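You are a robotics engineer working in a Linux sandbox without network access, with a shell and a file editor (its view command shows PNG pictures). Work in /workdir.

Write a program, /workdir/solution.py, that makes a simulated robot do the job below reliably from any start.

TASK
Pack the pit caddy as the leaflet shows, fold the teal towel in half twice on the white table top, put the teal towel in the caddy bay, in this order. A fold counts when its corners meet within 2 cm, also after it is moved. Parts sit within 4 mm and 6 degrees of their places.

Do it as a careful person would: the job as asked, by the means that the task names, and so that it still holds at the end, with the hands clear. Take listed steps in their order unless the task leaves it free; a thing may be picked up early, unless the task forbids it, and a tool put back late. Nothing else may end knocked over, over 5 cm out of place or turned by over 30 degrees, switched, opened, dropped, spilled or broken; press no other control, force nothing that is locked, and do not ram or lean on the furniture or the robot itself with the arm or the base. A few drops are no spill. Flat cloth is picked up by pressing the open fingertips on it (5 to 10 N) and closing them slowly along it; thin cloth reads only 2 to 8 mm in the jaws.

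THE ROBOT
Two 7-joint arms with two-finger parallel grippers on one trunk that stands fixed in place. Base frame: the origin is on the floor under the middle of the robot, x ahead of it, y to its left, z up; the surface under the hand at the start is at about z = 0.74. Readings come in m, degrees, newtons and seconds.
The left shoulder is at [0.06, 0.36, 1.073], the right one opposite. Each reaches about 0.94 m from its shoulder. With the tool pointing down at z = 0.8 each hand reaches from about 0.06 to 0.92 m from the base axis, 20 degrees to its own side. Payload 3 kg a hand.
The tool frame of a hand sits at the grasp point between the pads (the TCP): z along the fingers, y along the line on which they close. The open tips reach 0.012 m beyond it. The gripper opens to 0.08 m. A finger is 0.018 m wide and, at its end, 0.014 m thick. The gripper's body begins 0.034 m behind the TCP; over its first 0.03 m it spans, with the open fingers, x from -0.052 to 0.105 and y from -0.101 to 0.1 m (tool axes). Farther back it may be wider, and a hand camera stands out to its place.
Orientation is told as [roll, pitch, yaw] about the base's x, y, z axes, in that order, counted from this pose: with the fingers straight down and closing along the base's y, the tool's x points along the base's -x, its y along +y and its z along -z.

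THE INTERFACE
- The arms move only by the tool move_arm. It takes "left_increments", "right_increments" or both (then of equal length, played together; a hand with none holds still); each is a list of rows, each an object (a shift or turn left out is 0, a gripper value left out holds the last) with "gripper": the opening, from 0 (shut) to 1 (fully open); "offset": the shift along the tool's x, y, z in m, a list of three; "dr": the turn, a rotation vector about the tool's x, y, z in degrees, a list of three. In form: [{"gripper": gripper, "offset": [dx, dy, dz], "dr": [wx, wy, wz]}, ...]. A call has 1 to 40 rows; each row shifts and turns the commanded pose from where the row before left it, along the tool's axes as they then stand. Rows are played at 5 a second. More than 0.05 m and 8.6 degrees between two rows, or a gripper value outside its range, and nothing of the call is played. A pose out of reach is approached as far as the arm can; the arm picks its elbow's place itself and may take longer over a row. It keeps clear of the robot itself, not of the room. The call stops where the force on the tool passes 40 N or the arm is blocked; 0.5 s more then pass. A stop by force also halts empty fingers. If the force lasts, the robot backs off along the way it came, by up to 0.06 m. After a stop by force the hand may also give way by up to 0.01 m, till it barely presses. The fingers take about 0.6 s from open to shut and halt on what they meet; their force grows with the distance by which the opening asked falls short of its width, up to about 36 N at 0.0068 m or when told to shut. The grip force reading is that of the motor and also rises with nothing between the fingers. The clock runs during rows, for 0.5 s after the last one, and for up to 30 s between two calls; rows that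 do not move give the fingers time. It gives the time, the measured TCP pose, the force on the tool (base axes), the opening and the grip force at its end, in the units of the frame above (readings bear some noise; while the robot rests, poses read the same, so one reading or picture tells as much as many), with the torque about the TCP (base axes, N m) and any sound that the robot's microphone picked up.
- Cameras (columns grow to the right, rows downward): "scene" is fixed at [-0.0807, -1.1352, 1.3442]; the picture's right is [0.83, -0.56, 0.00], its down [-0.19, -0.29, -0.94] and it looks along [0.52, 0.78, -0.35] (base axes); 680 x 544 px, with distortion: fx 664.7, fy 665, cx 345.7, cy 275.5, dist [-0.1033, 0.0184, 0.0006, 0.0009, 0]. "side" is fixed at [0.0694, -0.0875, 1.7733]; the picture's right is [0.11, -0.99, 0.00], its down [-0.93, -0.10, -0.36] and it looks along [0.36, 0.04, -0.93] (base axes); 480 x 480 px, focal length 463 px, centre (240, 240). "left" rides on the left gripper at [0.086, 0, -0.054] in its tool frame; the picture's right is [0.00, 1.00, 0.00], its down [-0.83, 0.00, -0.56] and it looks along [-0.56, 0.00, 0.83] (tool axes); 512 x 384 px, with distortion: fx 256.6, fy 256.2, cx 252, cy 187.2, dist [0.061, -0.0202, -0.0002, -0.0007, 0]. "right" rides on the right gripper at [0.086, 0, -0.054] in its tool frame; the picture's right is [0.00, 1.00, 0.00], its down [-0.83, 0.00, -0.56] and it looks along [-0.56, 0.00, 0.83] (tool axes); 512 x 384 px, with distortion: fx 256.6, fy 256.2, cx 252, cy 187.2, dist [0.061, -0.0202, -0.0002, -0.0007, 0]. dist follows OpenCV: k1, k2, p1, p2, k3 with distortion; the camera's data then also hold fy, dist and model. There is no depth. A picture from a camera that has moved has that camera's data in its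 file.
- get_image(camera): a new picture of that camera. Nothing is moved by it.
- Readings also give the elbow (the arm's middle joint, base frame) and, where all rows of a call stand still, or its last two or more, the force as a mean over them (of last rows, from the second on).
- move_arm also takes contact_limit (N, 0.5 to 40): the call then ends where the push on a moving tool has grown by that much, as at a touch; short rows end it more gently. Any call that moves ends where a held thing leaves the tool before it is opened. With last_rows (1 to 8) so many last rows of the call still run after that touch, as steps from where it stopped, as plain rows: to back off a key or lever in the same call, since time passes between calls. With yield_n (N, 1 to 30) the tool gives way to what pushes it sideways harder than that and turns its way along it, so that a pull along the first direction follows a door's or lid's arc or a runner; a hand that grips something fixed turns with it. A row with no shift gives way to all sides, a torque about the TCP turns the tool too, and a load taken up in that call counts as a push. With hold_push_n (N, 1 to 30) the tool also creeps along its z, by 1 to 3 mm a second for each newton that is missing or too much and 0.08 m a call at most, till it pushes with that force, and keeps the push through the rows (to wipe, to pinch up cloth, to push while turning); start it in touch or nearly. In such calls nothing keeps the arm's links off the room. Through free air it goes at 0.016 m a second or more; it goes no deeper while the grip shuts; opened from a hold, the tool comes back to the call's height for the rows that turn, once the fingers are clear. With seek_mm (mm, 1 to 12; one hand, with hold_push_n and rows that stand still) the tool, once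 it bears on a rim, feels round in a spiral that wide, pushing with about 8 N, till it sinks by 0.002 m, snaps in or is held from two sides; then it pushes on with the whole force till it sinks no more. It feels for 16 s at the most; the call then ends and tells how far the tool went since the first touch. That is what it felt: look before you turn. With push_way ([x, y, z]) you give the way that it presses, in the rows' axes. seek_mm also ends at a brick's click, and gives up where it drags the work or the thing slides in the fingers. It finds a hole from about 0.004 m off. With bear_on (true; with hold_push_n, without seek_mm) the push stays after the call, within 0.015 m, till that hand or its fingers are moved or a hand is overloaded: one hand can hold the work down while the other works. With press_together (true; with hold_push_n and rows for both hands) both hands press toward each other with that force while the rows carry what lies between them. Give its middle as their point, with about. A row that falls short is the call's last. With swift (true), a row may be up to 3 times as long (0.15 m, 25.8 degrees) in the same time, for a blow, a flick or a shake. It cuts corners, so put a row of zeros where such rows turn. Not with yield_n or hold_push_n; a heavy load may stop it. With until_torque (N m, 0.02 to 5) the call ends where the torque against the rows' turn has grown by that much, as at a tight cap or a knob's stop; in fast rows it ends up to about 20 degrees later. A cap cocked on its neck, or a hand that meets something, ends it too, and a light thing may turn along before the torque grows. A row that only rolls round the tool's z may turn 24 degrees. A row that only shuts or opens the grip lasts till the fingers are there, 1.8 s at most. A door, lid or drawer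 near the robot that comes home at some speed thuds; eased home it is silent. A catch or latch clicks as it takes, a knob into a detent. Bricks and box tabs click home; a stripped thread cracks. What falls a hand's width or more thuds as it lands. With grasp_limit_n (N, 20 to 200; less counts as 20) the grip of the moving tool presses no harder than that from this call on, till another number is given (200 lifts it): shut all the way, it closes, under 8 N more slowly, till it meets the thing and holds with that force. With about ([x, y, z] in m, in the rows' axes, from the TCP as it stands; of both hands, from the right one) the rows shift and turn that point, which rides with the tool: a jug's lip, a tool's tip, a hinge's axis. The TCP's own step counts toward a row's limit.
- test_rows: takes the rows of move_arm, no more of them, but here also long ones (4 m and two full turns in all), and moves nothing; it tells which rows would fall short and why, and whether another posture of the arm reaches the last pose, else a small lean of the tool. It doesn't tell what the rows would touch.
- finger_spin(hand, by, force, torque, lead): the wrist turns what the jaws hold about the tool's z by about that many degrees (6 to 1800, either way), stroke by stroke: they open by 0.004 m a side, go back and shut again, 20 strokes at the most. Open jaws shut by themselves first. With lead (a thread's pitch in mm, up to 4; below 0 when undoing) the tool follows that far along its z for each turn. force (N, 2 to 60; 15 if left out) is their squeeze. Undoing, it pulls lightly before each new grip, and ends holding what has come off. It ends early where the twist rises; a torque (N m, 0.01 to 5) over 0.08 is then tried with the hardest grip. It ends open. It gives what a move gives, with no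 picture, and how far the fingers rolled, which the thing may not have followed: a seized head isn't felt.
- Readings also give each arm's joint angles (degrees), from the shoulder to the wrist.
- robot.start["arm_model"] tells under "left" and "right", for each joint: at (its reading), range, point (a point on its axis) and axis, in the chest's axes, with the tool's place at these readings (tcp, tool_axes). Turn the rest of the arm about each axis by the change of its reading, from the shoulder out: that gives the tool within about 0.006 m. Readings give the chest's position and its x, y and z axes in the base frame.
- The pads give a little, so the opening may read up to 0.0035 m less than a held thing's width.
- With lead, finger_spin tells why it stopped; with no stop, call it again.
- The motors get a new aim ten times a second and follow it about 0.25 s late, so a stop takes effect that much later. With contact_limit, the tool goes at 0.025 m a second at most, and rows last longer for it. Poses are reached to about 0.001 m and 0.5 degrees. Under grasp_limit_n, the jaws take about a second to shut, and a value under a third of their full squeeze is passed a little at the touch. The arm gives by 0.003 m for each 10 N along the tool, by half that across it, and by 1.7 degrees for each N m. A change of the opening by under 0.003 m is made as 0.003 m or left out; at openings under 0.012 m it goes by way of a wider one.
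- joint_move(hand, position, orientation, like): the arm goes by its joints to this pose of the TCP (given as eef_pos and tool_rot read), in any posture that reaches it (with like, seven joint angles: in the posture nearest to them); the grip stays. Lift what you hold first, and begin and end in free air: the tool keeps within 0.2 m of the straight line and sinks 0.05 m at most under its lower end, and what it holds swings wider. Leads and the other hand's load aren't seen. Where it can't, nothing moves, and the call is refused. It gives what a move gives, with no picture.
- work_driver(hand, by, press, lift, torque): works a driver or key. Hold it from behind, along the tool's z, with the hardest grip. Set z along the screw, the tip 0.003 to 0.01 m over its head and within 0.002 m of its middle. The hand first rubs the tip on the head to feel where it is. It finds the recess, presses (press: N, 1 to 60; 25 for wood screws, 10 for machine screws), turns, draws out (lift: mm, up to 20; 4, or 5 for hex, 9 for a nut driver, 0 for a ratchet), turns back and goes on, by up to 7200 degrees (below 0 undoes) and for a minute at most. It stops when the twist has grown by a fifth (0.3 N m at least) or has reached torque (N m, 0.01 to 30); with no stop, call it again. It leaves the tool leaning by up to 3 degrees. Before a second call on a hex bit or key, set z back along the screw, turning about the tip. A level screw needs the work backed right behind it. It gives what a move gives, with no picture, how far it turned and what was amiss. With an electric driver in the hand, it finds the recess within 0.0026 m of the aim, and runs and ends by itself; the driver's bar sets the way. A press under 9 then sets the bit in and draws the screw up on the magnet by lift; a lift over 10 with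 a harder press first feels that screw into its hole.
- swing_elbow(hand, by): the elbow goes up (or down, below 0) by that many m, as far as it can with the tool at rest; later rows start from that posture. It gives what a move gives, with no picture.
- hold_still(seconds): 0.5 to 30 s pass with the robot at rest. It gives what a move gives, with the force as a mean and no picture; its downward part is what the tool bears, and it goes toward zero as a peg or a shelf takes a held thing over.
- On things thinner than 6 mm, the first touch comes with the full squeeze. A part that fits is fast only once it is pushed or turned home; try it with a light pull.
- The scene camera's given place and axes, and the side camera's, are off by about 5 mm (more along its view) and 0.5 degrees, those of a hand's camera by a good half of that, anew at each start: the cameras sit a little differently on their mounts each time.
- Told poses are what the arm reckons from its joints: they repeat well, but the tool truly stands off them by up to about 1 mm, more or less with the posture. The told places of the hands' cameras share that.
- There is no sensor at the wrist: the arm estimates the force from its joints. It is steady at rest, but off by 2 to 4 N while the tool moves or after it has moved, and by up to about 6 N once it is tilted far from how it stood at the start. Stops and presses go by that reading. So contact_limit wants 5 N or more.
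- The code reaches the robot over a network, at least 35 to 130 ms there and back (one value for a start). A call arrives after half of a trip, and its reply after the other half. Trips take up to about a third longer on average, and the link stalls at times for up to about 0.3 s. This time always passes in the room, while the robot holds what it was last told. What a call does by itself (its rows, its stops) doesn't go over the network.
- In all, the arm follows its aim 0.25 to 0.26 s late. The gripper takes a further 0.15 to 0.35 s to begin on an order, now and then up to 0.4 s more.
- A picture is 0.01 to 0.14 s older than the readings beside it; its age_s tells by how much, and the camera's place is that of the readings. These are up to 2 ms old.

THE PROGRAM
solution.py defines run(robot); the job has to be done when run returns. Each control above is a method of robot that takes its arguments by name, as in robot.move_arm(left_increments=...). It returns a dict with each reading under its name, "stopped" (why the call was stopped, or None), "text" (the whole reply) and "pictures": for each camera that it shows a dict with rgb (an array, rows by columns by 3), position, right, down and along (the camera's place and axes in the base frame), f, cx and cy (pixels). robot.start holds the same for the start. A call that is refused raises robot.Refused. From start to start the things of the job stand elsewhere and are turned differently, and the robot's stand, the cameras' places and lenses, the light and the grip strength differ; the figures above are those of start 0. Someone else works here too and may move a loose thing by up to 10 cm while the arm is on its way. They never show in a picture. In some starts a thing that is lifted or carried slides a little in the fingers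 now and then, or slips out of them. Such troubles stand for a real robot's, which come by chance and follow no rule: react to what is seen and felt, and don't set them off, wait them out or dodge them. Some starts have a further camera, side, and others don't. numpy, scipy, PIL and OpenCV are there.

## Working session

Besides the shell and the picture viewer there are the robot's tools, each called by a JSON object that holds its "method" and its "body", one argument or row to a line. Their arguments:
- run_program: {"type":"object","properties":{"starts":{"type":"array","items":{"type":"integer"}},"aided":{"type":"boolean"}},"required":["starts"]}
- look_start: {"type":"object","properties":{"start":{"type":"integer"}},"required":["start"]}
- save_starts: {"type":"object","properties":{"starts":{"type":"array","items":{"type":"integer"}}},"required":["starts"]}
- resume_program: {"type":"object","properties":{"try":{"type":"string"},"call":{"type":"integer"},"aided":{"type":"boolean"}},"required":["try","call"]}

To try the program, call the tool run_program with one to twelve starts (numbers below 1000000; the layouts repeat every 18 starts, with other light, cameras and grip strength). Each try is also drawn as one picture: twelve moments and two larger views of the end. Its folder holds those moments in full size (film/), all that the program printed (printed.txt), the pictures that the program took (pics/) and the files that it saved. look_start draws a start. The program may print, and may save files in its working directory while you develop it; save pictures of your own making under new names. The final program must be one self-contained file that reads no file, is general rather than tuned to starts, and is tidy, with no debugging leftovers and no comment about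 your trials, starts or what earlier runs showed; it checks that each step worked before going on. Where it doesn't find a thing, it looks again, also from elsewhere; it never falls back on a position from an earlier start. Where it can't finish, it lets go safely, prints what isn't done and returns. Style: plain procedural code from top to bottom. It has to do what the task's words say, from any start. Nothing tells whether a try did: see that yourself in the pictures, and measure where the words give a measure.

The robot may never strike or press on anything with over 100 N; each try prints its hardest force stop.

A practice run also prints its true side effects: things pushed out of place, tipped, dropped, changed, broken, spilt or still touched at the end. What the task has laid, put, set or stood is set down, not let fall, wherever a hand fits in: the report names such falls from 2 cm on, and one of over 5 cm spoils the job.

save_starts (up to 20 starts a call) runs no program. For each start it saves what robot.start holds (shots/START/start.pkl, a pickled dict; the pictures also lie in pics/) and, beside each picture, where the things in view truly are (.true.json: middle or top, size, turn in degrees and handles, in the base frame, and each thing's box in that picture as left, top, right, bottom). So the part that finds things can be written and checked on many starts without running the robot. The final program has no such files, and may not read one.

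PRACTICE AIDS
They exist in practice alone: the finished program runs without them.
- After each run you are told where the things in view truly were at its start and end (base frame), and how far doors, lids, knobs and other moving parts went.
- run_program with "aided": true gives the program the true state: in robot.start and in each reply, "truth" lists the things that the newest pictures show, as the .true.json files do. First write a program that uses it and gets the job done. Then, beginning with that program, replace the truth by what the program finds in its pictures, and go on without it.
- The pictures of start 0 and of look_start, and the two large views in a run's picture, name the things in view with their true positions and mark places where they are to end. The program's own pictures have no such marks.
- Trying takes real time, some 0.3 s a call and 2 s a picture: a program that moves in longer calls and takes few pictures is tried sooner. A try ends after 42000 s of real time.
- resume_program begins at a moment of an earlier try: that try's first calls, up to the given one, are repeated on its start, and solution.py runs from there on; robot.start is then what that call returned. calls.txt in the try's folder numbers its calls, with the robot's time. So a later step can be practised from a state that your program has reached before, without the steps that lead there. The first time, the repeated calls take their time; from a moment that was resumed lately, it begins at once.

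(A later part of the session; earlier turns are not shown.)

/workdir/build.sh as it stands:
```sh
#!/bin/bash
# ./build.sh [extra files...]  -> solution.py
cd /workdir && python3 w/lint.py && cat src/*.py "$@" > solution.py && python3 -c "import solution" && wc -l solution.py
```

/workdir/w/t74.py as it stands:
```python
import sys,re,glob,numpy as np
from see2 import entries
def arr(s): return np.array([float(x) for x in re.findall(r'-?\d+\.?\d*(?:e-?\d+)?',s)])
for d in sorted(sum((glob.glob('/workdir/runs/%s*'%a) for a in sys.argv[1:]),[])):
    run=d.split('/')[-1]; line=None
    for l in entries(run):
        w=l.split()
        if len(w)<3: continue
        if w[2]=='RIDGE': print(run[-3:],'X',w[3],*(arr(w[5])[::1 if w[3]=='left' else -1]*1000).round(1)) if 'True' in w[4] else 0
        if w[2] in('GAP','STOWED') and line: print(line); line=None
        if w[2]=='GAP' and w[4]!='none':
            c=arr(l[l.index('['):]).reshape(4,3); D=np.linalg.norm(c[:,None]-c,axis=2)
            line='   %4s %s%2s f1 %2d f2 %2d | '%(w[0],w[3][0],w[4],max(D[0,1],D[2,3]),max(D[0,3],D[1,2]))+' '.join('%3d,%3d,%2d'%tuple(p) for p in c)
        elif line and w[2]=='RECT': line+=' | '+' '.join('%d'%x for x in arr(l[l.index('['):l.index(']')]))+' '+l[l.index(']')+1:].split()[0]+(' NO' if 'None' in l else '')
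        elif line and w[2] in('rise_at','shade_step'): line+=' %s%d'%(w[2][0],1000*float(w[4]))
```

{"method": "run_program", "body": {
  "starts": [109,110,111,113,114,116,117,118,120,121,122,124],
  "aided": true
}}

```text
start 109: the program ran to its end; ended at 2255 s after 1415 calls; force stops 1, the hardest at 60 N; side effects: none; picture: runs/105_start109/film.png
truly, at the start (base frame, m): white dish wheel middle [0.515, -0.218, 0.752], turned -180.0 degrees; white dish wheel middle [0.469, -0.124, 0.752], turned 89.0 degrees; white dish wheel middle [0.521, -0.01, 0.752], turned -90.0 degrees; white dish wheel middle [0.652, -0.022, 0.752], turned -81.0 degrees; red oil bottle middle [0.382, -0.054, 0.784], turned -61.0 degrees; yellow oil bottle middle [0.382, -0.173, 0.784], turned -147.0 degrees; green oil bottle middle [0.448, 0.005, 0.784], turned -86.0 degrees; purple oil bottle middle [0.561, -0.124, 0.784], turned -164.0 degrees; short race pack middle [0.573, -0.071, 0.788], turned -86.0 degrees; short race pack middle [0.631, -0.129, 0.788], turned -75.0 degrees; teal towel middle [0.695, -0.261, 0.761], its own corners [[0.682, -0.237, 0.748], [0.612, -0.302, 0.741], [0.819, -0.304, 0.741], [0.729, -0.177, 0.741]], 24% lying open; white table top top [0.6, -0.25, 0.74], turned -90.0 degrees; pit caddy middle [0.46, 0.18, 0.799], turned -90.0 degrees; leaflet middle [0.811, 0.11, 0.873], turned -89.0 degrees
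truly, at the end (base frame, m): white dish wheel middle [0.554, 0.269, 0.756], turned -141.0 degrees; white dish wheel middle [0.553, 0.269, 0.831], turned -90.0 degrees; white dish wheel middle [0.554, 0.268, 0.781], turned 80.0 degrees; white dish wheel middle [0.553, 0.269, 0.806], turned -70.0 degrees; red oil bottle middle [0.528, 0.209, 0.788], turned -131.0 degrees; yellow oil bottle middle [0.58, 0.209, 0.788], turned 152.0 degrees; green oil bottle middle [0.528, 0.079, 0.788], turned -55.0 degrees; purple oil bottle middle [0.581, 0.079, 0.788], turned 167.0 degrees; short race pack middle [0.554, 0.165, 0.792], turned -90.0 degrees; short race pack middle [0.554, 0.123, 0.792], turned 90.0 degrees; teal towel middle [0.568, -0.177, 0.743], its own corners [[0.364, -0.134, 0.746], [0.367, -0.128, 0.746], [0.711, -0.326, 0.741], [0.709, -0.327, 0.742]], 52% lying open; white table top top [0.6, -0.25, 0.74], turned -90.0 degrees; caddy bay top [0.408, 0.181, 0.744], turned -90.0 degrees; yellow club t-shirt middle [0.475, -0.608, 0.776], its own corners (two of the hem, then the upper outer ends) [[0.396, -0.607, 0.742], [0.468, -0.597, 0.742], [0.522, -0.7, 0.741], [0.42, -0.525, 0.741]], the middle of its top edge [0.556, -0.62, 0.745], 19% lying open; pit caddy middle [0.46, 0.181, 0.799], turned -90.0 degrees
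Not done: the towel could not be folded neatly and put in the bay
calls 1415 looks 182 filled 10

start 110: the program ran to its end; ended at 2208 s after 1434 calls; force stops 2, the hardest at 41 N; side effects: none; picture: runs/105_start110/film.png
truly, at the start (base frame, m): white dish wheel middle [0.253, -0.037, 0.752], turned -6.0 degrees; white dish wheel middle [0.348, 0.006, 0.752], turned -29.0 degrees; white dish wheel middle [0.458, 0.005, 0.752], turned -83.0 degrees; white dish wheel middle [0.624, -0.046, 0.752], turned -88.0 degrees; red oil bottle middle [0.318, -0.192, 0.784], turned 82.0 degrees; yellow oil bottle middle [0.515, -0.079, 0.784], turned -96.0 degrees; green oil bottle middle [0.353, -0.1, 0.784], turned -170.0 degrees; purple oil bottle middle [0.503, -0.134, 0.784], turned -153.0 degrees; short race pack middle [0.44, -0.071, 0.788], turned -86.0 degrees; short race pack middle [0.593, -0.113, 0.788], turned -96.0 degrees; teal towel middle [0.676, -0.183, 0.762], its own corners [[0.639, -0.149, 0.741], [0.561, -0.23, 0.743], [0.774, -0.243, 0.741], [0.74, -0.051, 0.741]], 28% lying open; white table top top [0.55, -0.2, 0.74], turned -90.0 degrees; caddy bay top [0.358, 0.23, 0.744], turned -90.0 degrees; leaflet middle [0.717, 0.21, 0.873], turned -90.0 degrees; pit caddy middle [0.41, 0.23, 0.799], turned -90.0 degrees; yellow club t-shirt middle [0.425, -0.558, 0.776], its own corners (two of the hem, then the upper outer ends) [[0.346, -0.558, 0.742], [0.417, -0.547, 0.742], [0.472, -0.65, 0.741], [0.37, -0.475, 0.741]], the middle of its top edge [0.506, -0.57, 0.745], 19% lying open
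truly, at the end (base frame, m): white dish wheel middle [0.505, 0.317, 0.781], turned 84.0 degrees; white dish wheel middle [0.504, 0.318, 0.806], turned -149.0 degrees; white dish wheel middle [0.505, 0.317, 0.756], turned 126.0 degrees; white dish wheel middle [0.504, 0.318, 0.831], turned -68.0 degrees; red oil bottle middle [0.478, 0.258, 0.788], turned 22.0 degrees; yellow oil bottle middle [0.531, 0.258, 0.788], turned -96.0 degrees; green oil bottle middle [0.478, 0.128, 0.788], turned -140.0 degrees; purple oil bottle middle [0.53, 0.128, 0.788], turned 177.0 degrees; short race pack middle [0.504, 0.172, 0.792], turned -90.0 degrees; short race pack middle [0.504, 0.214, 0.792], turned -90.0 degrees; teal towel middle [0.59, -0.259, 0.749], its own corners [[0.522, -0.167, 0.751], [0.719, -0.143, 0.741], [0.711, -0.394, 0.744], [0.549, -0.327, 0.741]], 51% lying open; white table top top [0.55, -0.2, 0.74], turned -90.0 degrees; caddy bay top [0.358, 0.23, 0.744], turned -90.0 degrees; yellow club t-shirt middle [0.425, -0.559, 0.776], its own corners (two of the hem, then the upper outer ends) [[0.346, -0.558, 0.742], [0.417, -0.547, 0.742], [0.472, -0.65, 0.741], [0.37, -0.475, 0.741]], the middle of its top edge [0.506, -0.57, 0.745], 19% lying open; pit caddy middle [0.41, 0.23, 0.799], turned -90.0 degrees; leaflet middle [0.72, 0.21, 0.873], turned -89.0 degrees
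Not done: the towel could not be folded neatly and put in the bay
calls 1434 looks 190 filled 10

start 111: the program ran to its end; ended at 1105 s after 667 calls; force stops 0; side effects: none; picture: runs/105_start111/film.png
truly, at the start (base frame, m): white dish wheel middle [0.324, 0.259, 0.752], turned 71.0 degrees; white dish wheel middle [0.341, 0.036, 0.752], turned -105.0 degrees; white dish wheel middle [0.495, 0.265, 0.752], turned -89.0 degrees; white dish wheel middle [0.536, 0.076, 0.752], turned 88.0 degrees; red oil bottle middle [0.393, 0.187, 0.784], turned -41.0 degrees; yellow oil bottle middle [0.658, 0.223, 0.784], turned -70.0 degrees; green oil bottle middle [0.428, 0.277, 0.784], turned 68.0 degrees; purple oil bottle middle [0.583, 0.223, 0.784], turned -142.0 degrees; short race pack middle [0.647, 0.335, 0.788], turned -14.0 degrees; short race pack middle [0.46, 0.141, 0.788], turned -29.0 degrees; teal towel middle [0.721, 0.013, 0.76], its own corners [[0.698, 0.044, 0.741], [0.654, -0.048, 0.741], [0.838, -0.044, 0.741], [0.827, 0.133, 0.741]], 29% lying open; white table top top [0.6, 0.05, 0.74], turned -90.0 degrees; caddy bay top [0.408, 0.48, 0.744], turned -90.0 degrees; pit caddy middle [0.46, 0.48, 0.799], turned -90.0 degrees; leaflet middle [0.802, 0.409, 0.873], turned -86.0 degrees; yellow club t-shirt middle [0.475, -0.308, 0.776], its own corners (two of the hem, then the upper outer ends) [[0.396, -0.308, 0.742], [0.467, -0.297, 0.742], [0.522, -0.4, 0.741], [0.42, -0.225, 0.741]], the middle of its top edge [0.556, -0.32, 0.745], 19% lying open
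truly, at the end (base frame, m): white dish wheel middle [0.555, 0.567, 0.831], turned 91.0 degrees; white dish wheel middle [0.555, 0.568, 0.781], turned -136.0 degrees; white dish wheel middle [0.555, 0.568, 0.806], turned -128.0 degrees; white dish wheel middle [0.554, 0.568, 0.756], turned -2.0 degrees; red oil bottle middle [0.528, 0.507, 0.788], turned 21.0 degrees; yellow oil bottle middle [0.58, 0.509, 0.788], turned -130.0 degrees; green oil bottle middle [0.529, 0.378, 0.788], turned 98.0 degrees; purple oil bottle middle [0.58, 0.379, 0.788], turned -173.0 degrees; short race pack middle [0.555, 0.464, 0.792], turned -90.0 degrees; short race pack middle [0.555, 0.422, 0.792], turned -90.0 degrees; teal towel middle [0.406, 0.48, 0.748], its own corners [[0.344, 0.387, 0.746], [0.342, 0.39, 0.745], [0.339, 0.383, 0.754], [0.34, 0.382, 0.752]], 28% lying open; white table top top [0.6, 0.05, 0.74], turned -90.0 degrees; caddy bay top [0.409, 0.48, 0.744], turned -90.0 degrees; folded yellow club t-shirt middle [0.455, -0.585, 0.771], turned -89.0 degrees; pit caddy middle [0.461, 0.48, 0.799], turned -90.0 degrees; folded yellow club t-shirt middle [0.465, -0.581, 0.75], turned -91.0 degrees
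t 1097.2 gap 0.011789826122551606
calls 667 looks 127 filled 10

start 113: the program ran to its end; ended at 2179 s after 1451 calls; force stops 0; side effects: none; picture: runs/105_start113/film.png
truly, at the start (base frame, m): white dish wheel middle [0.367, -0.01, 0.752], turned 130.0 degrees; white dish wheel middle [0.511, -0.106, 0.752], turned 11.0 degrees; white dish wheel middle [0.484, -0.005, 0.752], turned -86.0 degrees; white dish wheel middle [0.61, -0.01, 0.752], turned -99.0 degrees; red oil bottle middle [0.33, -0.081, 0.784], turned -6.0 degrees; yellow oil bottle middle [0.411, -0.24, 0.784], turned -91.0 degrees; green oil bottle middle [0.385, -0.092, 0.784], turned 16.0 degrees; purple oil bottle middle [0.41, -0.149, 0.784], turned -67.0 degrees; short race pack middle [0.598, -0.155, 0.788], turned -149.0 degrees; short race pack middle [0.639, -0.087, 0.788], turned -100.0 degrees; teal towel middle [0.742, -0.288, 0.76], its own corners [[0.724, -0.264, 0.749], [0.644, -0.312, 0.741], [0.836, -0.367, 0.741], [0.815, -0.204, 0.742]], 23% lying open; white table top top [0.6, -0.25, 0.74], turned -90.0 degrees; caddy bay top [0.408, 0.18, 0.744], turned -90.0 degrees; pit caddy middle [0.46, 0.18, 0.799], turned -90.0 degrees; leaflet middle [0.805, 0.114, 0.873], turned -91.0 degrees; yellow club t-shirt middle [0.475, -0.608, 0.776], its own corners (two of the hem, then the upper outer ends) [[0.396, -0.607, 0.742], [0.468, -0.597, 0.742], [0.522, -0.7, 0.741], [0.42, -0.525, 0.741]], the middle of its top edge [0.556, -0.62, 0.745], 19% lying open
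truly, at the end (base frame, m): white dish wheel middle [0.553, 0.269, 0.831], turned 130.0 degrees; white dish wheel middle [0.554, 0.269, 0.781], turned 85.0 degrees; white dish wheel middle [0.553, 0.269, 0.756], turned -75.0 degrees; white dish wheel middle [0.553, 0.269, 0.806], turned -69.0 degrees; red oil bottle middle [0.527, 0.209, 0.788], turned -77.0 degrees; yellow oil bottle middle [0.58, 0.209, 0.788], turned -156.0 degrees; green oil bottle middle [0.528, 0.078, 0.788], turned 44.0 degrees; purple oil bottle middle [0.58, 0.079, 0.788], turned -97.0 degrees; short race pack middle [0.554, 0.123, 0.792], turned 90.0 degrees; short race pack middle [0.554, 0.165, 0.792], turned -89.0 degrees; teal towel middle [0.548, -0.33, 0.742], its own corners [[0.461, -0.107, 0.751], [0.34, -0.315, 0.741], [0.633, -0.545, 0.745], [0.782, -0.335, 0.744]], 96% lying open; white table top top [0.6, -0.25, 0.74], turned -90.0 degrees; caddy bay top [0.408, 0.18, 0.744], turned -90.0 degrees; yellow club t-shirt middle [0.475, -0.608, 0.776], its own corners (two of the hem, then the upper outer ends) [[0.396, -0.607, 0.742], [0.468, -0.597, 0.742], [0.522, -0.7, 0.741], [0.42, -0.525, 0.741]], the middle of its top edge [0.556, -0.62, 0.745], 19% lying open; pit caddy middle [0.46, 0.181, 0.799], turned -90.0 degrees
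Not done: the towel could not be folded neatly and put in the bay
calls 1451 looks 181 filled 10

start 114: the program ran to its end; ended at 1811 s after 1043 calls; force stops 0; side effects: none; picture: runs/105_start114/film.png
truly, at the start (base frame, m): white dish wheel middle [0.278, 0.251, 0.752], turned -173.0 degrees; white dish wheel middle [0.381, 0.017, 0.752], turned -110.0 degrees; white dish wheel middle [0.485, 0.247, 0.752], turned -66.0 degrees; white dish wheel middle [0.587, 0.241, 0.752], turned 130.0 degrees; red oil bottle middle [0.556, 0.166, 0.784], turned -55.0 degrees; yellow oil bottle middle [0.313, 0.175, 0.784], turned -91.0 degrees; green oil bottle middle [0.271, 0.078, 0.784], turned -43.0 degrees; purple oil bottle middle [0.408, 0.255, 0.784], turned 175.0 degrees; short race pack middle [0.418, 0.138, 0.788], turned 116.0 degrees; short race pack middle [0.495, 0.117, 0.788], turned 79.0 degrees; teal towel middle [0.688, 0.024, 0.763], its own corners [[0.676, 0.066, 0.75], [0.6, -0.009, 0.741], [0.793, -0.041, 0.741], [0.768, 0.109, 0.749]], 22% lying open; white table top top [0.55, 0.0, 0.74], turned -90.0 degrees; caddy bay top [0.358, 0.43, 0.744], turned -90.0 degrees; pit caddy middle [0.41, 0.43, 0.799], turned -90.0 degrees; leaflet middle [0.759, 0.371, 0.873], turned -88.0 degrees
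truly, at the end (base frame, m): white dish wheel middle [0.503, 0.519, 0.831], turned 128.0 degrees; white dish wheel middle [0.504, 0.519, 0.756], turned -180.0 degrees; white dish wheel middle [0.504, 0.519, 0.781], turned -66.0 degrees; white dish wheel middle [0.504, 0.518, 0.806], turned 130.0 degrees; red oil bottle middle [0.477, 0.458, 0.788], turned 5.0 degrees; yellow oil bottle middle [0.53, 0.459, 0.788], turned -151.0 degrees; green oil bottle middle [0.478, 0.328, 0.788], turned -73.0 degrees; purple oil bottle middle [0.529, 0.329, 0.788], turned 145.0 degrees; short race pack middle [0.503, 0.414, 0.792], turned 90.0 degrees; short race pack middle [0.504, 0.372, 0.792], turned 90.0 degrees; teal towel middle [0.362, 0.432, 0.748], its own corners [[0.431, 0.345, 0.747], [0.427, 0.336, 0.747], [0.426, 0.335, 0.745], [0.429, 0.343, 0.745]], 28% lying open; white table top top [0.55, 0.0, 0.74], turned -90.0 degrees; caddy bay top [0.358, 0.43, 0.744], turned -90.0 degrees; folded yellow club t-shirt middle [0.405, -0.635, 0.771], turned -89.0 degrees; pit caddy middle [0.41, 0.431, 0.799], turned -90.0 degrees; yellow club t-shirt middle [0.425, -0.358, 0.776], its own corners (two of the hem, then the upper outer ends) [[0.346, -0.357, 0.742], [0.418, -0.347, 0.742], [0.472, -0.45, 0.741], [0.37, -0.275, 0.741]], the middle of its top edge [0.506, -0.37, 0.745], 19% lying open
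t 1806.4 gap 0.01135781669160051
calls 1043 looks 165 filled 10

start 116: the program ran to its end; ended at 2200 s after 1228 calls; force stops 1, the hardest at 110 N; side effects: none; picture: runs/105_start116/film.png
truly, at the start (base frame, m): white dish wheel middle [0.461, 0.114, 0.752], turned 160.0 degrees; white dish wheel middle [0.39, 0.24, 0.752], turned -103.0 degrees; white dish wheel middle [0.491, 0.24, 0.752], turned -93.0 degrees; white dish wheel middle [0.573, 0.244, 0.752], turned -80.0 degrees; red oil bottle middle [0.275, 0.071, 0.784], turned 70.0 degrees; yellow oil bottle middle [0.546, 0.173, 0.784], turned 116.0 degrees; green oil bottle middle [0.47, 0.039, 0.784], turned -141.0 degrees; purple oil bottle middle [0.388, 0.044, 0.784], turned -88.0 degrees; short race pack middle [0.538, 0.064, 0.788], turned 98.0 degrees; short race pack middle [0.593, 0.123, 0.788], turned -83.0 degrees; teal towel middle [0.65, -0.032, 0.761], its own corners [[0.611, 0.019, 0.749], [0.575, -0.091, 0.741], [0.779, -0.058, 0.741], [0.736, 0.092, 0.741]], 27% lying open; white table top top [0.55, 0.0, 0.74], turned -90.0 degrees; caddy bay top [0.358, 0.43, 0.744], turned -90.0 degrees; pit caddy middle [0.41, 0.43, 0.799], turned -90.0 degrees; yellow club t-shirt middle [0.425, -0.358, 0.776], its own corners (two of the hem, then the upper outer ends) [[0.346, -0.357, 0.742], [0.418, -0.347, 0.742], [0.472, -0.45, 0.741], [0.37, -0.275, 0.741]], the middle of its top edge [0.506, -0.37, 0.745], 19% lying open; leaflet middle [0.754, 0.418, 0.873], turned -91.0 degrees
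truly, at the end (base frame, m): white dish wheel middle [0.504, 0.518, 0.806], turned -150.0 degrees; white dish wheel middle [0.504, 0.518, 0.756], turned -103.0 degrees; white dish wheel middle [0.504, 0.518, 0.781], turned -132.0 degrees; white dish wheel middle [0.504, 0.518, 0.831], turned 30.0 degrees; red oil bottle middle [0.477, 0.458, 0.788], turned 130.0 degrees; yellow oil bottle middle [0.53, 0.458, 0.788], turned 57.0 degrees; green oil bottle middle [0.478, 0.328, 0.788], turned -112.0 degrees; purple oil bottle middle [0.53, 0.328, 0.788], turned -118.0 degrees; short race pack middle [0.503, 0.372, 0.792], turned 90.0 degrees; short race pack middle [0.504, 0.415, 0.792], turned -90.0 degrees; teal towel middle [0.526, -0.124, 0.743], its own corners [[0.455, 0.104, 0.741], [0.327, -0.103, 0.764], [0.612, -0.336, 0.741], [0.732, -0.142, 0.75]], 86% lying open; white table top top [0.55, 0.0, 0.74], turned -90.0 degrees; caddy bay top [0.358, 0.43, 0.744], turned -90.0 degrees; folded yellow club t-shirt middle [0.405, -0.635, 0.771], turned -89.0 degrees; pit caddy middle [0.41, 0.43, 0.799], turned -90.0 degrees; yellow club t-shirt middle [0.425, -0.358, 0.776], its own corners (two of the hem, then the upper outer ends) [[0.346, -0.357, 0.742], [0.418, -0.347, 0.742], [0.472, -0.45, 0.741], [0.37, -0.275, 0.741]], the middle of its top edge [0.506, -0.37, 0.745], 19% lying open
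Not done: the towel could not be folded neatly and put in the bay
calls 1228 looks 175 filled 10

start 117: the program ran to its end; ended at 1186 s after 719 calls; force stops 0; side effects: none; picture: runs/105_start117/film.png
truly, at the start (base frame, m): white dish wheel middle [0.271, 0.147, 0.752], turned -86.0 degrees; white dish wheel middle [0.394, 0.13, 0.752], turned -109.0 degrees; white dish wheel middle [0.595, 0.063, 0.752], turned -1.0 degrees; white dish wheel middle [0.485, 0.068, 0.752], turned -14.0 degrees; red oil bottle middle [0.324, 0.05, 0.784], turned 107.0 degrees; yellow oil bottle middle [0.343, -0.082, 0.784], turned -135.0 degrees; green oil bottle middle [0.599, 0.227, 0.784], turned -31.0 degrees; purple oil bottle middle [0.398, 0.053, 0.784], turned -70.0 degrees; short race pack middle [0.519, -0.044, 0.788], turned -52.0 degrees; short race pack middle [0.424, -0.026, 0.788], turned -128.0 degrees; teal towel middle [0.687, -0.143, 0.761], its own corners [[0.659, -0.112, 0.741], [0.605, -0.195, 0.743], [0.79, -0.179, 0.741], [0.752, -0.026, 0.754]], 25% lying open; white table top top [0.55, -0.1, 0.74], turned -90.0 degrees; caddy bay top [0.358, 0.33, 0.744], turned -90.0 degrees; pit caddy middle [0.41, 0.33, 0.799], turned -90.0 degrees; leaflet middle [0.736, 0.327, 0.873], turned -90.0 degrees
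truly, at the end (base frame, m): white dish wheel middle [0.504, 0.419, 0.831], turned 24.0 degrees; white dish wheel middle [0.504, 0.419, 0.806], turned -109.0 degrees; white dish wheel middle [0.505, 0.419, 0.781], turned 159.0 degrees; white dish wheel middle [0.505, 0.419, 0.756], turned -144.0 degrees; red oil bottle middle [0.478, 0.359, 0.788], turned 167.0 degrees; yellow oil bottle middle [0.53, 0.359, 0.788], turned 165.0 degrees; green oil bottle middle [0.478, 0.229, 0.788], turned -2.0 degrees; purple oil bottle middle [0.53, 0.229, 0.788], turned -100.0 degrees; short race pack middle [0.504, 0.273, 0.792], turned -89.0 degrees; short race pack middle [0.504, 0.315, 0.792], turned -90.0 degrees; teal towel middle [0.359, 0.33, 0.748], its own corners [[0.417, 0.237, 0.745], [0.411, 0.23, 0.745], [0.424, 0.232, 0.745], [0.423, 0.235, 0.748]], 27% lying open; white table top top [0.55, -0.1, 0.74], turned -90.0 degrees; caddy bay top [0.358, 0.331, 0.744], turned -90.0 degrees; yellow club t-shirt middle [0.425, -0.458, 0.776], its own corners (two of the hem, then the upper outer ends) [[0.346, -0.457, 0.742], [0.418, -0.447, 0.742], [0.472, -0.55, 0.741], [0.37, -0.375, 0.741]], the middle of its top edge [0.506, -0.47, 0.745], 19% lying open; pit caddy middle [0.41, 0.331, 0.799], turned -90.0 degrees; folded yellow club t-shirt middle [0.405, -0.735, 0.771], turned -89.0 degrees
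t 1178.9 gap 0.013341664064126336
calls 719 looks 130 filled 10

start 118: the program ran to its end; ended at 1084 s after 484 calls; force stops 0; side effects: none; picture: runs/105_start118/film.png
truly, at the start (base frame, m): white dish wheel middle [0.326, 0.119, 0.752], turned -103.0 degrees; white dish wheel middle [0.442, -0.139, 0.752], turned 2.0 degrees; white dish wheel middle [0.556, -0.059, 0.752], turned -6.0 degrees; white dish wheel middle [0.638, 0.138, 0.752], turned -66.0 degrees; red oil bottle middle [0.482, -0.015, 0.784], turned 64.0 degrees; yellow oil bottle middle [0.456, 0.07, 0.784], turned 68.0 degrees; green oil bottle middle [0.485, 0.152, 0.784], turned -163.0 degrees; purple oil bottle middle [0.597, 0.039, 0.784], turned -42.0 degrees; short race pack middle [0.547, 0.119, 0.788], turned 170.0 degrees; short race pack middle [0.672, 0.048, 0.788], turned -74.0 degrees; teal towel middle [0.718, -0.099, 0.758], its own corners [[0.684, -0.073, 0.745], [0.609, -0.164, 0.741], [0.84, -0.164, 0.741], [0.76, -0.012, 0.743]], 29% lying open; white table top top [0.6, -0.1, 0.74], turned -90.0 degrees; caddy bay top [0.408, 0.33, 0.744], turned -90.0 degrees; pit caddy middle [0.46, 0.33, 0.799], turned -90.0 degrees; leaflet middle [0.794, 0.349, 0.873], turned -90.0 degrees; yellow club t-shirt middle [0.475, -0.458, 0.776], its own corners (two of the hem, then the upper outer ends) [[0.396, -0.458, 0.742], [0.467, -0.447, 0.742], [0.522, -0.55, 0.741], [0.42, -0.375, 0.741]], the middle of its top edge [0.556, -0.47, 0.745], 19% lying open
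truly, at the end (base frame, m): white dish wheel middle [0.553, 0.418, 0.756], turned -92.0 degrees; white dish wheel middle [0.552, 0.417, 0.781], turned 87.0 degrees; white dish wheel middle [0.553, 0.418, 0.831], turned -25.0 degrees; white dish wheel middle [0.552, 0.418, 0.806], turned 70.0 degrees; red oil bottle middle [0.482, -0.015, 0.784], turned 64.0 degrees; yellow oil bottle middle [0.456, 0.07, 0.784], turned 68.0 degrees; green oil bottle middle [0.485, 0.152, 0.784], turned -163.0 degrees; purple oil bottle middle [0.397, -0.133, 0.784], turned -40.0 degrees; short race pack middle [0.553, 0.314, 0.792], turned 90.0 degrees; short race pack middle [0.758, 0.133, 0.755], turned -91.0 degrees; teal towel middle [0.718, -0.099, 0.758], its own corners [[0.684, -0.073, 0.745], [0.609, -0.164, 0.741], [0.84, -0.164, 0.741], [0.76, -0.012, 0.743]], 29% lying open; white table top top [0.6, -0.1, 0.74], turned -90.0 degrees; caddy bay top [0.407, 0.329, 0.744], turned -90.0 degrees; yellow club t-shirt middle [0.475, -0.458, 0.776], its own corners (two of the hem, then the upper outer ends) [[0.396, -0.458, 0.742], [0.467, -0.447, 0.742], [0.522, -0.55, 0.741], [0.42, -0.375, 0.741]], the middle of its top edge [0.556, -0.47, 0.745], 19% lying open; pit caddy middle [0.459, 0.33, 0.799], turned -90.0 degrees; folded yellow club t-shirt middle [0.455, -0.735, 0.771], turned -89.0 degrees
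Not done: a blue pack could not be packed, so the rest of the caddy and the towel are left as they are
calls 484 looks 154 filled 5

start 120: the program ran to its end; ended at 2220 s after 1381 calls; force stops 0; side effects: none; picture: runs/105_start120/film.png
truly, at the start (base frame, m): white dish wheel middle [0.276, 0.047, 0.752], turned 35.0 degrees; white dish wheel middle [0.362, -0.075, 0.752], turned 121.0 degrees; white dish wheel middle [0.446, 0.041, 0.752], turned -4.0 degrees; white dish wheel middle [0.55, 0.048, 0.752], turned -94.0 degrees; red oil bottle middle [0.302, -0.156, 0.784], turned 13.0 degrees; yellow oil bottle middle [0.452, -0.126, 0.784], turned 164.0 degrees; green oil bottle middle [0.625, 0.068, 0.784], turned -124.0 degrees; purple oil bottle middle [0.571, -0.076, 0.784], turned 77.0 degrees; short race pack middle [0.372, 0.017, 0.788], turned -133.0 degrees; short race pack middle [0.546, -0.022, 0.788], turned -104.0 degrees; teal towel middle [0.707, -0.195, 0.759], its own corners [[0.666, -0.142, 0.741], [0.6, -0.239, 0.741], [0.827, -0.268, 0.741], [0.763, -0.109, 0.741]], 26% lying open; white table top top [0.55, -0.2, 0.74], turned -90.0 degrees; caddy bay top [0.358, 0.23, 0.744], turned -90.0 degrees; leaflet middle [0.767, 0.206, 0.873], turned -90.0 degrees; pit caddy middle [0.41, 0.23, 0.799], turned -90.0 degrees; yellow club t-shirt middle [0.425, -0.558, 0.776], its own corners (two of the hem, then the upper outer ends) [[0.346, -0.557, 0.742], [0.418, -0.547, 0.742], [0.472, -0.65, 0.741], [0.37, -0.475, 0.741]], the middle of its top edge [0.506, -0.57, 0.745], 19% lying open
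truly, at the end (base frame, m): white dish wheel middle [0.502, 0.319, 0.756], turned 66.0 degrees; white dish wheel middle [0.503, 0.318, 0.806], turned -121.0 degrees; white dish wheel middle [0.503, 0.318, 0.781], turned 67.0 degrees; white dish wheel middle [0.503, 0.319, 0.831], turned 25.0 degrees; red oil bottle middle [0.476, 0.258, 0.788], turned -47.0 degrees; yellow oil bottle middle [0.529, 0.259, 0.788], turned 109.0 degrees; green oil bottle middle [0.477, 0.129, 0.788], turned -93.0 degrees; purple oil bottle middle [0.529, 0.129, 0.788], turned -157.0 degrees; short race pack middle [0.503, 0.215, 0.792], turned -90.0 degrees; short race pack middle [0.503, 0.173, 0.792], turned -90.0 degrees; teal towel middle [0.475, -0.145, 0.743], its own corners [[0.573, -0.331, 0.745], [0.565, -0.326, 0.744], [0.497, 0.064, 0.746], [0.499, 0.05, 0.755]], 51% lying open; white table top top [0.55, -0.2, 0.74], turned -90.0 degrees; caddy bay top [0.357, 0.23, 0.744], turned -90.0 degrees; yellow club t-shirt middle [0.425, -0.558, 0.776], its own corners (two of the hem, then the upper outer ends) [[0.346, -0.557, 0.742], [0.418, -0.547, 0.742], [0.472, -0.65, 0.741], [0.37, -0.475, 0.741]], the middle of its top edge [0.506, -0.57, 0.745], 19% lying open; pit caddy middle [0.409, 0.23, 0.799], turned -90.0 degrees; folded yellow club t-shirt middle [0.405, -0.835, 0.771], turned -89.0 degrees
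Not done: the towel could not be folded neatly and put in the bay
calls 1381 looks 183 filled 10

start 121: the program ran to its end; ended at 972 s after 673 calls; force stops 0; side effects: pit oil1 on the floor; picture: runs/105_start121/film.png
truly, at the start (base frame, m): white dish wheel middle [0.347, 0.102, 0.752], turned 83.0 degrees; white dish wheel middle [0.499, -0.07, 0.752], turned -137.0 degrees; white dish wheel middle [0.452, 0.082, 0.752], turned -88.0 degrees; white dish wheel middle [0.701, 0.001, 0.752], turned -88.0 degrees; red oil bottle middle [0.273, 0.106, 0.784], turned -170.0 degrees; yellow oil bottle middle [0.319, -0.052, 0.784], turned -67.0 degrees; green oil bottle middle [0.444, 0.013, 0.784], turned 94.0 degrees; purple oil bottle middle [0.574, -0.142, 0.784], turned 41.0 degrees; short race pack middle [0.381, 0.034, 0.788], turned 73.0 degrees; short race pack middle [0.581, 0.016, 0.788], turned -76.0 degrees; teal towel middle [0.726, -0.171, 0.758], its own corners [[0.7, -0.144, 0.741], [0.669, -0.226, 0.741], [0.841, -0.203, 0.741], [0.796, -0.043, 0.741]], 25% lying open; white table top top [0.6, -0.15, 0.74], turned -90.0 degrees; caddy bay top [0.408, 0.28, 0.744], turned -90.0 degrees; leaflet middle [0.786, 0.27, 0.873], turned -94.0 degrees; pit caddy middle [0.46, 0.28, 0.799], turned -90.0 degrees; yellow club t-shirt middle [0.475, -0.508, 0.776], its own corners (two of the hem, then the upper outer ends) [[0.396, -0.507, 0.742], [0.468, -0.497, 0.742], [0.522, -0.6, 0.741], [0.42, -0.425, 0.741]], the middle of its top edge [0.556, -0.52, 0.745], 19% lying open
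truly, at the end (base frame, m): white dish wheel middle [0.553, 0.368, 0.831], turned 33.0 degrees; white dish wheel middle [0.553, 0.368, 0.756], turned -88.0 degrees; white dish wheel middle [0.554, 0.368, 0.781], turned 82.0 degrees; white dish wheel middle [0.553, 0.368, 0.806], turned 26.0 degrees; red oil bottle middle [0.488, -0.065, 0.784], turned -140.0 degrees; yellow oil bottle middle [0.232, -0.156, 0.014], turned 154.0 degrees; green oil bottle middle [0.527, 0.178, 0.788], turned 125.0 degrees; purple oil bottle middle [0.579, 0.179, 0.788], turned 5.0 degrees; short race pack middle [0.553, 0.223, 0.792], turned 90.0 degrees; short race pack middle [0.554, 0.265, 0.792], turned -90.0 degrees; teal towel middle [0.726, -0.171, 0.758], its own corners [[0.7, -0.144, 0.741], [0.669, -0.226, 0.741], [0.841, -0.203, 0.741], [0.796, -0.043, 0.741]], 25% lying open; white table top top [0.6, -0.15, 0.74], turned -90.0 degrees; caddy bay top [0.407, 0.28, 0.744], turned -90.0 degrees; yellow club t-shirt middle [0.475, -0.508, 0.776], its own corners (two of the hem, then the upper outer ends) [[0.396, -0.507, 0.742], [0.468, -0.497, 0.742], [0.522, -0.6, 0.741], [0.42, -0.425, 0.741]], the middle of its top edge [0.556, -0.52, 0.745], 19% lying open; pit caddy middle [0.459, 0.28, 0.799], turned -90.0 degrees; folded yellow club t-shirt middle [0.455, -0.785, 0.771], turned -89.0 degrees
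Not done: a yellow bottle could not be packed, so the rest of the caddy and the towel are left as they are
calls 673 looks 194 filled 8

start 122: the program ran to its end; ended at 1150 s after 727 calls; force stops 0; side effects: none; picture: runs/105_start122/film.png
truly, at the start (base frame, m): white dish wheel middle [0.386, 0.231, 0.752], turned -120.0 degrees; white dish wheel middle [0.473, 0.234, 0.752], turned -90.0 degrees; white dish wheel middle [0.563, 0.197, 0.752], turned 106.0 degrees; white dish wheel middle [0.671, 0.218, 0.752], turned -56.0 degrees; red oil bottle middle [0.379, 0.073, 0.784], turned 82.0 degrees; yellow oil bottle middle [0.438, 0.138, 0.784], turned -163.0 degrees; green oil bottle middle [0.46, 0.082, 0.784], turned 118.0 degrees; purple oil bottle middle [0.727, 0.096, 0.784], turned -166.0 degrees; short race pack middle [0.615, 0.082, 0.788], turned -80.0 degrees; short race pack middle [0.52, 0.119, 0.788], turned -37.0 degrees; teal towel middle [0.726, -0.033, 0.76], its own corners [[0.712, -0.007, 0.741], [0.659, -0.081, 0.741], [0.84, -0.086, 0.741], [0.816, 0.084, 0.742]], 26% lying open; white table top top [0.65, 0.0, 0.74], turned -90.0 degrees; caddy bay top [0.458, 0.43, 0.744], turned -90.0 degrees; pit caddy middle [0.51, 0.43, 0.799], turned -90.0 degrees
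truly, at the end (base frame, m): white dish wheel middle [0.603, 0.518, 0.831], turned 6.0 degrees; white dish wheel middle [0.603, 0.519, 0.781], turned 8.0 degrees; white dish wheel middle [0.603, 0.519, 0.756], turned -54.0 degrees; white dish wheel middle [0.603, 0.519, 0.806], turned 19.0 degrees; red oil bottle middle [0.577, 0.459, 0.788], turned 142.0 degrees; yellow oil bottle middle [0.629, 0.46, 0.788], turned 137.0 degrees; green oil bottle middle [0.578, 0.329, 0.788], turned 147.0 degrees; purple oil bottle middle [0.63, 0.329, 0.788], turned 163.0 degrees; short race pack middle [0.603, 0.373, 0.792], turned -90.0 degrees; short race pack middle [0.604, 0.415, 0.792], turned -90.0 degrees; teal towel middle [0.451, 0.431, 0.748], its own corners [[0.386, 0.335, 0.745], [0.386, 0.337, 0.749], [0.39, 0.342, 0.745], [0.398, 0.331, 0.745]], 27% lying open; white table top top [0.65, 0.0, 0.74], turned -90.0 degrees; caddy bay top [0.457, 0.43, 0.744], turned -90.0 degrees; folded yellow club t-shirt middle [0.505, -0.635, 0.771], turned -89.0 degrees; pit caddy middle [0.509, 0.431, 0.799], turned -90.0 degrees; yellow club t-shirt middle [0.525, -0.358, 0.776], its own corners (two of the hem, then the upper outer ends) [[0.446, -0.358, 0.742], [0.517, -0.347, 0.742], [0.572, -0.45, 0.741], [0.47, -0.275, 0.741]], the middle of its top edge [0.606, -0.37, 0.745], 19% lying open
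t 1143.0 gap 0.014000000000000012
calls 727 looks 141 filled 10

start 124: the program ran to its end; ended at 2167 s after 1223 calls; force stops 0; side effects: none; picture: runs/105_start124/film.png
truly, at the start (base frame, m): white dish wheel middle [0.381, 0.165, 0.752], turned 51.0 degrees; white dish wheel middle [0.468, 0.181, 0.752], turned -97.0 degrees; white dish wheel middle [0.568, 0.177, 0.752], turned -163.0 degrees; white dish wheel middle [0.666, 0.168, 0.752], turned 26.0 degrees; red oil bottle middle [0.467, -0.007, 0.784], turned -176.0 degrees; yellow oil bottle middle [0.66, 0.095, 0.784], turned 17.0 degrees; green oil bottle middle [0.604, 0.009, 0.784], turned -75.0 degrees; purple oil bottle middle [0.413, -0.031, 0.784], turned -103.0 degrees; short race pack middle [0.44, 0.076, 0.788], turned 119.0 degrees; short race pack middle [0.525, 0.058, 0.788], turned 79.0 degrees; teal towel middle [0.783, -0.041, 0.767], its own corners [[0.753, 0.011, 0.741], [0.677, -0.084, 0.747], [0.868, -0.072, 0.741], [0.831, 0.07, 0.745]], 19% lying open; white table top top [0.65, -0.05, 0.74], turned -90.0 degrees; caddy bay top [0.458, 0.38, 0.744], turned -90.0 degrees; pit caddy middle [0.51, 0.38, 0.799], turned -90.0 degrees; yellow club t-shirt middle [0.525, -0.408, 0.776], its own corners (two of the hem, then the upper outer ends) [[0.446, -0.407, 0.742], [0.518, -0.397, 0.742], [0.572, -0.5, 0.741], [0.47, -0.325, 0.741]], the middle of its top edge [0.606, -0.42, 0.745], 19% lying open; leaflet middle [0.834, 0.378, 0.873], turned -89.0 degrees
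truly, at the end (base frame, m): white dish wheel middle [0.603, 0.468, 0.756], turned -99.0 degrees; white dish wheel middle [0.604, 0.468, 0.831], turned -165.0 degrees; white dish wheel middle [0.603, 0.468, 0.806], turned -133.0 degrees; white dish wheel middle [0.604, 0.468, 0.781], turned 176.0 degrees; red oil bottle middle [0.577, 0.408, 0.788], turned -117.0 degrees; yellow oil bottle middle [0.629, 0.408, 0.788], turned -43.0 degrees; green oil bottle middle [0.577, 0.278, 0.788], turned -46.0 degrees; purple oil bottle middle [0.629, 0.278, 0.788], turned -133.0 degrees; short race pack middle [0.604, 0.365, 0.792], turned 90.0 degrees; short race pack middle [0.603, 0.322, 0.792], turned 90.0 degrees; teal towel middle [0.626, -0.098, 0.743], its own corners [[0.533, 0.111, 0.741], [0.396, -0.114, 0.741], [0.735, -0.29, 0.741], [0.826, -0.068, 0.741]], 90% lying open; white table top top [0.65, -0.05, 0.74], turned -90.0 degrees; caddy bay top [0.457, 0.38, 0.744], turned -90.0 degrees; yellow club t-shirt middle [0.525, -0.408, 0.776], its own corners (two of the hem, then the upper outer ends) [[0.446, -0.407, 0.742], [0.518, -0.397, 0.742], [0.572, -0.5, 0.741], [0.47, -0.325, 0.741]], the middle of its top edge [0.606, -0.42, 0.745], 19% lying open; pit caddy middle [0.509, 0.38, 0.799], turned -90.0 degrees; folded yellow club t-shirt middle [0.505, -0.684, 0.771], turned -89.0 degrees
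Not done: the towel could not be folded neatly and put in the bay
calls 1223 looks 172 filled 10
```

```bash
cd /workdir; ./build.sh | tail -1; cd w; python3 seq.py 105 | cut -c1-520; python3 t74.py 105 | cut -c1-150
```

```text
2406 solution.py
05_start109 . 24 one 43 44 33 h S++++ h F(16,10) Xr[5.2,4.0] T88 | one 32 h S++++ h F(6,3) Xr[3.4,4.6] T28 | 13 26 32 44 34 h S++++ h F
05_start110 . 31 31 h h h 31 one 35 h h h 35 h S+++ h F(11,6) Xr[4.6,45.1] giveup 41 h h h 35 h S++++ h F(7,9)+(7,5) Xl[3.5,3.8] giveup 19 43 40 30 36 h S++++ h F(15,3)nn++(12,6) Xl[6.2,5.4] giveup 14 22
05_start111 . one 40 29 15 38 h S+++ h F(9,15)+(9,6) Xl[4.5,5.0] T17 T16 B12 | DONE
05_start113 . one 34 31 33 h S++++ h F(4,22)+(2,19) 38 h S++++ h h 37 h h h 37 h S++++ h F(14,7)+(9,7) Xr[3.5,3.5] T95 | 14 44 22 28 31 34 h h h 33 h S++++ h F(16,18)+(15,17) 38
05_start114 . 21 31 33 36 h h h 38 36 20 h h h 35 h h h 36 h h h 35 h S++++ h F(22,21)n++(27,19)n 37 36 h S++++ h F(4,16)+(4,15) Xr[4.0,8.2] T18 T12 B11 | DONE
05_start116 . 24 41 44 18 35 h S++++ h F(7,5) Xl[4.3,5.0] T19 T16 S+ T16 d! T16 S+ T17 | one 17 36 33 h S++++ h h 35 h S++++ h F(10,12)+(10,11) Xl[3.1,4.8] T26 T22 S+ T21 S+ T21 | one 17 38 h h h 37
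05_start117 . 20 24 27 29 32 h S++++ h F(4,12)n+(5,9) Xl[4.1,4.8] T17 T16 B13 | DONE
05_start118 .
05_start120 . one 24 30 28 30 28 19 24 h S++- h F(41,9)n+(43,9) Xl[2.1,80.1] giveup 36 36 h S++++ h F(11,10)n++(12,5) Xl[3.3,4.2] giveup 22 32 34 34 h h h 35 h h h 36 h S++++ h F
05_start121 .
05_start122 . one 13 34 34 37 h S++++ h F(8,2) Xl[3.2,4.5] T27 T21 B14 | DONE
05_start124 . one 20 31 33 h S+++ h F(5,8) Xr[4.6,4.6] T21 T17n S+ T18 d! T18 d! T18 d! T18 d! T18 d! T18 d! T18 d! T18 d! T18 d! | 16 32 31 36 h S++++ h F(9,15)++(10,9) Xr[4.1,4.6] T22 T20 S+ T21 S+ T23 | 15 35 19 31 26 34 34
109 X right 5.2 4.0
    955 t88 f1 34 f2 76 | -32, 21, 9 -24, 12, 8  43,-24,17  12,-10,18 | 219 161 195 143 24 NO
109 X right 3.4 4.6
   1152 t28 f1 20 f2 28 |  16, -9, 1  -2,  0, 1  -6,  3, 6  -8,  5, 7 | 194 150 204 137 10.4 NO
110 X left 3.5 3.8
110 X left 6.2 5.4
111 X left 4.5 5.0
    616 t17 f1  9 f2 17 |   1,  3, 1  10,  1, 1  -6, -2, 7  -6, -1, 6 | 199 140 199 137 3.4
    634 t16 f1  7 f2 15 |   2,  2, 1   8, -2, 1  -5, -1, 9  -6,  1, 8 | 199 139 199 137 3.1 s17 s21 r10
    657 b12 f1  3 f2 12 |   2,  3, 6   5,  1, 5  -3, -2,14  -4, -1,12 | 204 141 204 138 2 s18 s18 r15
113 X right 3.5 3.5
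   1070 t95 f1 65 f2 56 | -37, 40, 1   6, -9, 9  27,-30, 3   3,  0, 1 | 196 183 210 138 21.4 NO
114 X right 4.0 8.2
    996 t18 f1 17 f2  6 |   4, -4, 1  -7,  3, 3  -7,  3, 1  10, -1, 1 | 205 139 199 139 7.6
   1014 t12 f1 12 f2  2 |   6, -2, 2  -5,  2, 3  -6,  1, 1   6, -1, 1 | 200 141 201 137 7.5 s20 s17 r7
   1035 b11 f1  9 f2  3 |   5, -3, 7  -4,  1, 7  -5,  2, 5   3, -1, 5 | 203 143 205 137 5.2 s22 s17 r10
116 X left 4.3 5.0
    651 t19 f1 14 f2 18 |  -5, -3,14  -3, -1,15   9, -2, 1   0,  5,10 | 199 137 200 137 3
    669 t16 f1 13 f2 15 |  -4, -1,14  -1,  0,15   5, -3, 1   0,  5,10 | 199 137 199 137 2 s20 s20 r16
    692 t16 f1 11 f2 16 |  -4, -2,11  -5,  0,11   8, -1, 1   0,  4, 8 | 197 137 198 138 2 s19 s18 r12
    702 t16 f1 11 f2 16 |  -4, -2,11  -5,  0,11   8, -1, 1   0,  4, 8 | 196 138 199 137 2.1 s17 s18 r14
    722 t17 f1 10 f2 17 |  -4, -2,10  -6, -2,11   8, -1, 1   1,  4, 7 | 197 138 198 138 2.5 s17 s18 r14
116 X left 3.1 4.8
   1045 t26 f1 17 f2 26 |  -2,  3, 2  15,  0, 1  -7, -5,14  -6,  1, 6 | 200 140 203 136 7.9
   1063 t22 f1 12 f2 22 |  -2,  2, 3  10,  0, 1  -4, -4,18  -4,  1, 8 | 200 141 201 137 7.8 s23 s26 r17
   1085 t21 f1 11 f2 20 |  -1,  3, 3  10,  0, 1  -4, -4,16  -4,  1, 8 | 196 141 201 136 7 s20 s23 r15
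   1105 t21 f1 11 f2 21 |  -1,  3, 3  10,  0, 1  -5, -3,16  -4,  1, 9 | 195 139 201 137 7.3 s20 s25 r14
117 X left 4.1 4.8
    668 t17 f1 13 f2 15 |   7,  3, 2  -5,  9, 1  -3, -6, 1   1, -7, 4 | 201 149 195 135 9.1
    686 t16 f1 11 f2 14 |   4,  2, 2  -5,  9, 1  -2, -5, 1   2, -5, 4 | 201 146 196 137 7 s23 s17 r7
    708 b13 f1  9 f2 13 |   3,  2, 5  -4,  8, 5  -1, -5, 5   2, -4, 8 | 205 149 202 137 5.8 s26 s18 r10
120 X left 3.3 4.2
122 X left 3.2 4.5
    676 t27 f1 27 f2 23 |  -2, -3, 1  -5, -7,14  16,  2, 9  -9,  9, 1 | 201 144 199 136 6.8
    694 t21 f1 20 f2 13 |  -4, -3, 1  -2, -5, 6  11, -3, 3  -5, 10, 1 | 199 143 198 137 5.3 s22 s27 r9
    717 b14 f1 13 f2 12 |  -1, -4, 5   1, -4, 9   6,  0, 5  -5,  8, 5 | 205 145 203 138 4.2 s15 s21 r13
124 X right 4.6 4.6
    550 t21 f1 19 f2 14 |  12, -6, 7  -3,  5, 1  -8, -1, 4  -1,  1, 7 | 194 146 204 138 7.7
    569 t17 f1 17 f2 11 |   7, -8, 8  -3,  5, 3  -6,  2, 5   2,  2, 7 | 197 145 201 139 7.8 s85 s33
    590 t18 f1 18 f2 13 |   9, -8, 5  -1,  7, 1  -5,  1, 2  -2,  0, 5 | 195 142 200 139 5.6 s25 s28 r9
    602 t18 f1 18 f2 13 |   9, -8, 5  -1,  7, 1  -5,  1, 2  -2,  0, 5 | 195 143 199 139 5.4 s25 s33 r9
    615 t18 f1 18 f2 13 |   9, -8, 5  -1,  7, 1  -5,  1, 2  -2,  0, 5 | 195 143 199 139 5.6 s25 s34 r9
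    628 t18 f1 18 f2 13 |   9, -8, 5  -1,  7, 1  -5,  1, 2  -2,  0, 5 | 195 142 199 140 5 s26 s30 r9
    640 t18 f1 18 f2 13 |   9, -8, 5  -1,  7, 1  -5,  1, 2  -2,  0, 5 | 195 143 200 139 5.6 s27 s30 r9
    652 t18 f1 18 f2 13 |   9, -8, 5  -1,  7, 1  -5,  1, 2  -2,  0, 5 | 195 143 200 139 5.6 s27 s28 r9
    664 t18 f1 18 f2 13 |   9, -8, 5  -1,  7, 1  -5,  1, 2  -2,  0, 5 | 195 143 200 139 5.5 s28 s33 r9
    676 t18 f1 18 f2 13 |   9, -8, 5  -1,  7, 1  -5,  1, 2  -2,  0, 5 | 195 143 200 139 5.5 s26 s27 r9
    689 t18 f1 18 f2 13 |   9, -8, 5  -1,  7, 1  -5,  1, 2  -2,  0, 5 | 195 143 200 139 5.4 s25 s31 r9
124 X right 4.1 4.6
    948 t22 f1 16 f2 20 |  -6,  2,13  -3,  1,14  11, -6, 1  -2,  4, 3 | 196 142 200 136 5.4
    967 t20 f1 15 f2 19 |  -3,  3,14  -1,  3,15   8, -8, 1  -3,  3, 3 | 195 141 201 136 5 s27 s30 r14
    988 t21 f1 16 f2 20 |  -3,  1,12  -4,  1,14  10, -7, 1  -2,  4, 4 | 195 140 199 136 4.6 s28 s27 r14
   1009 t23 f1 16 f2 23 |  -4,  0, 9  -7,  0,13  12, -5, 1   0,  6, 4 | 197 136 199 137 4.5 s28 s31 r13
```

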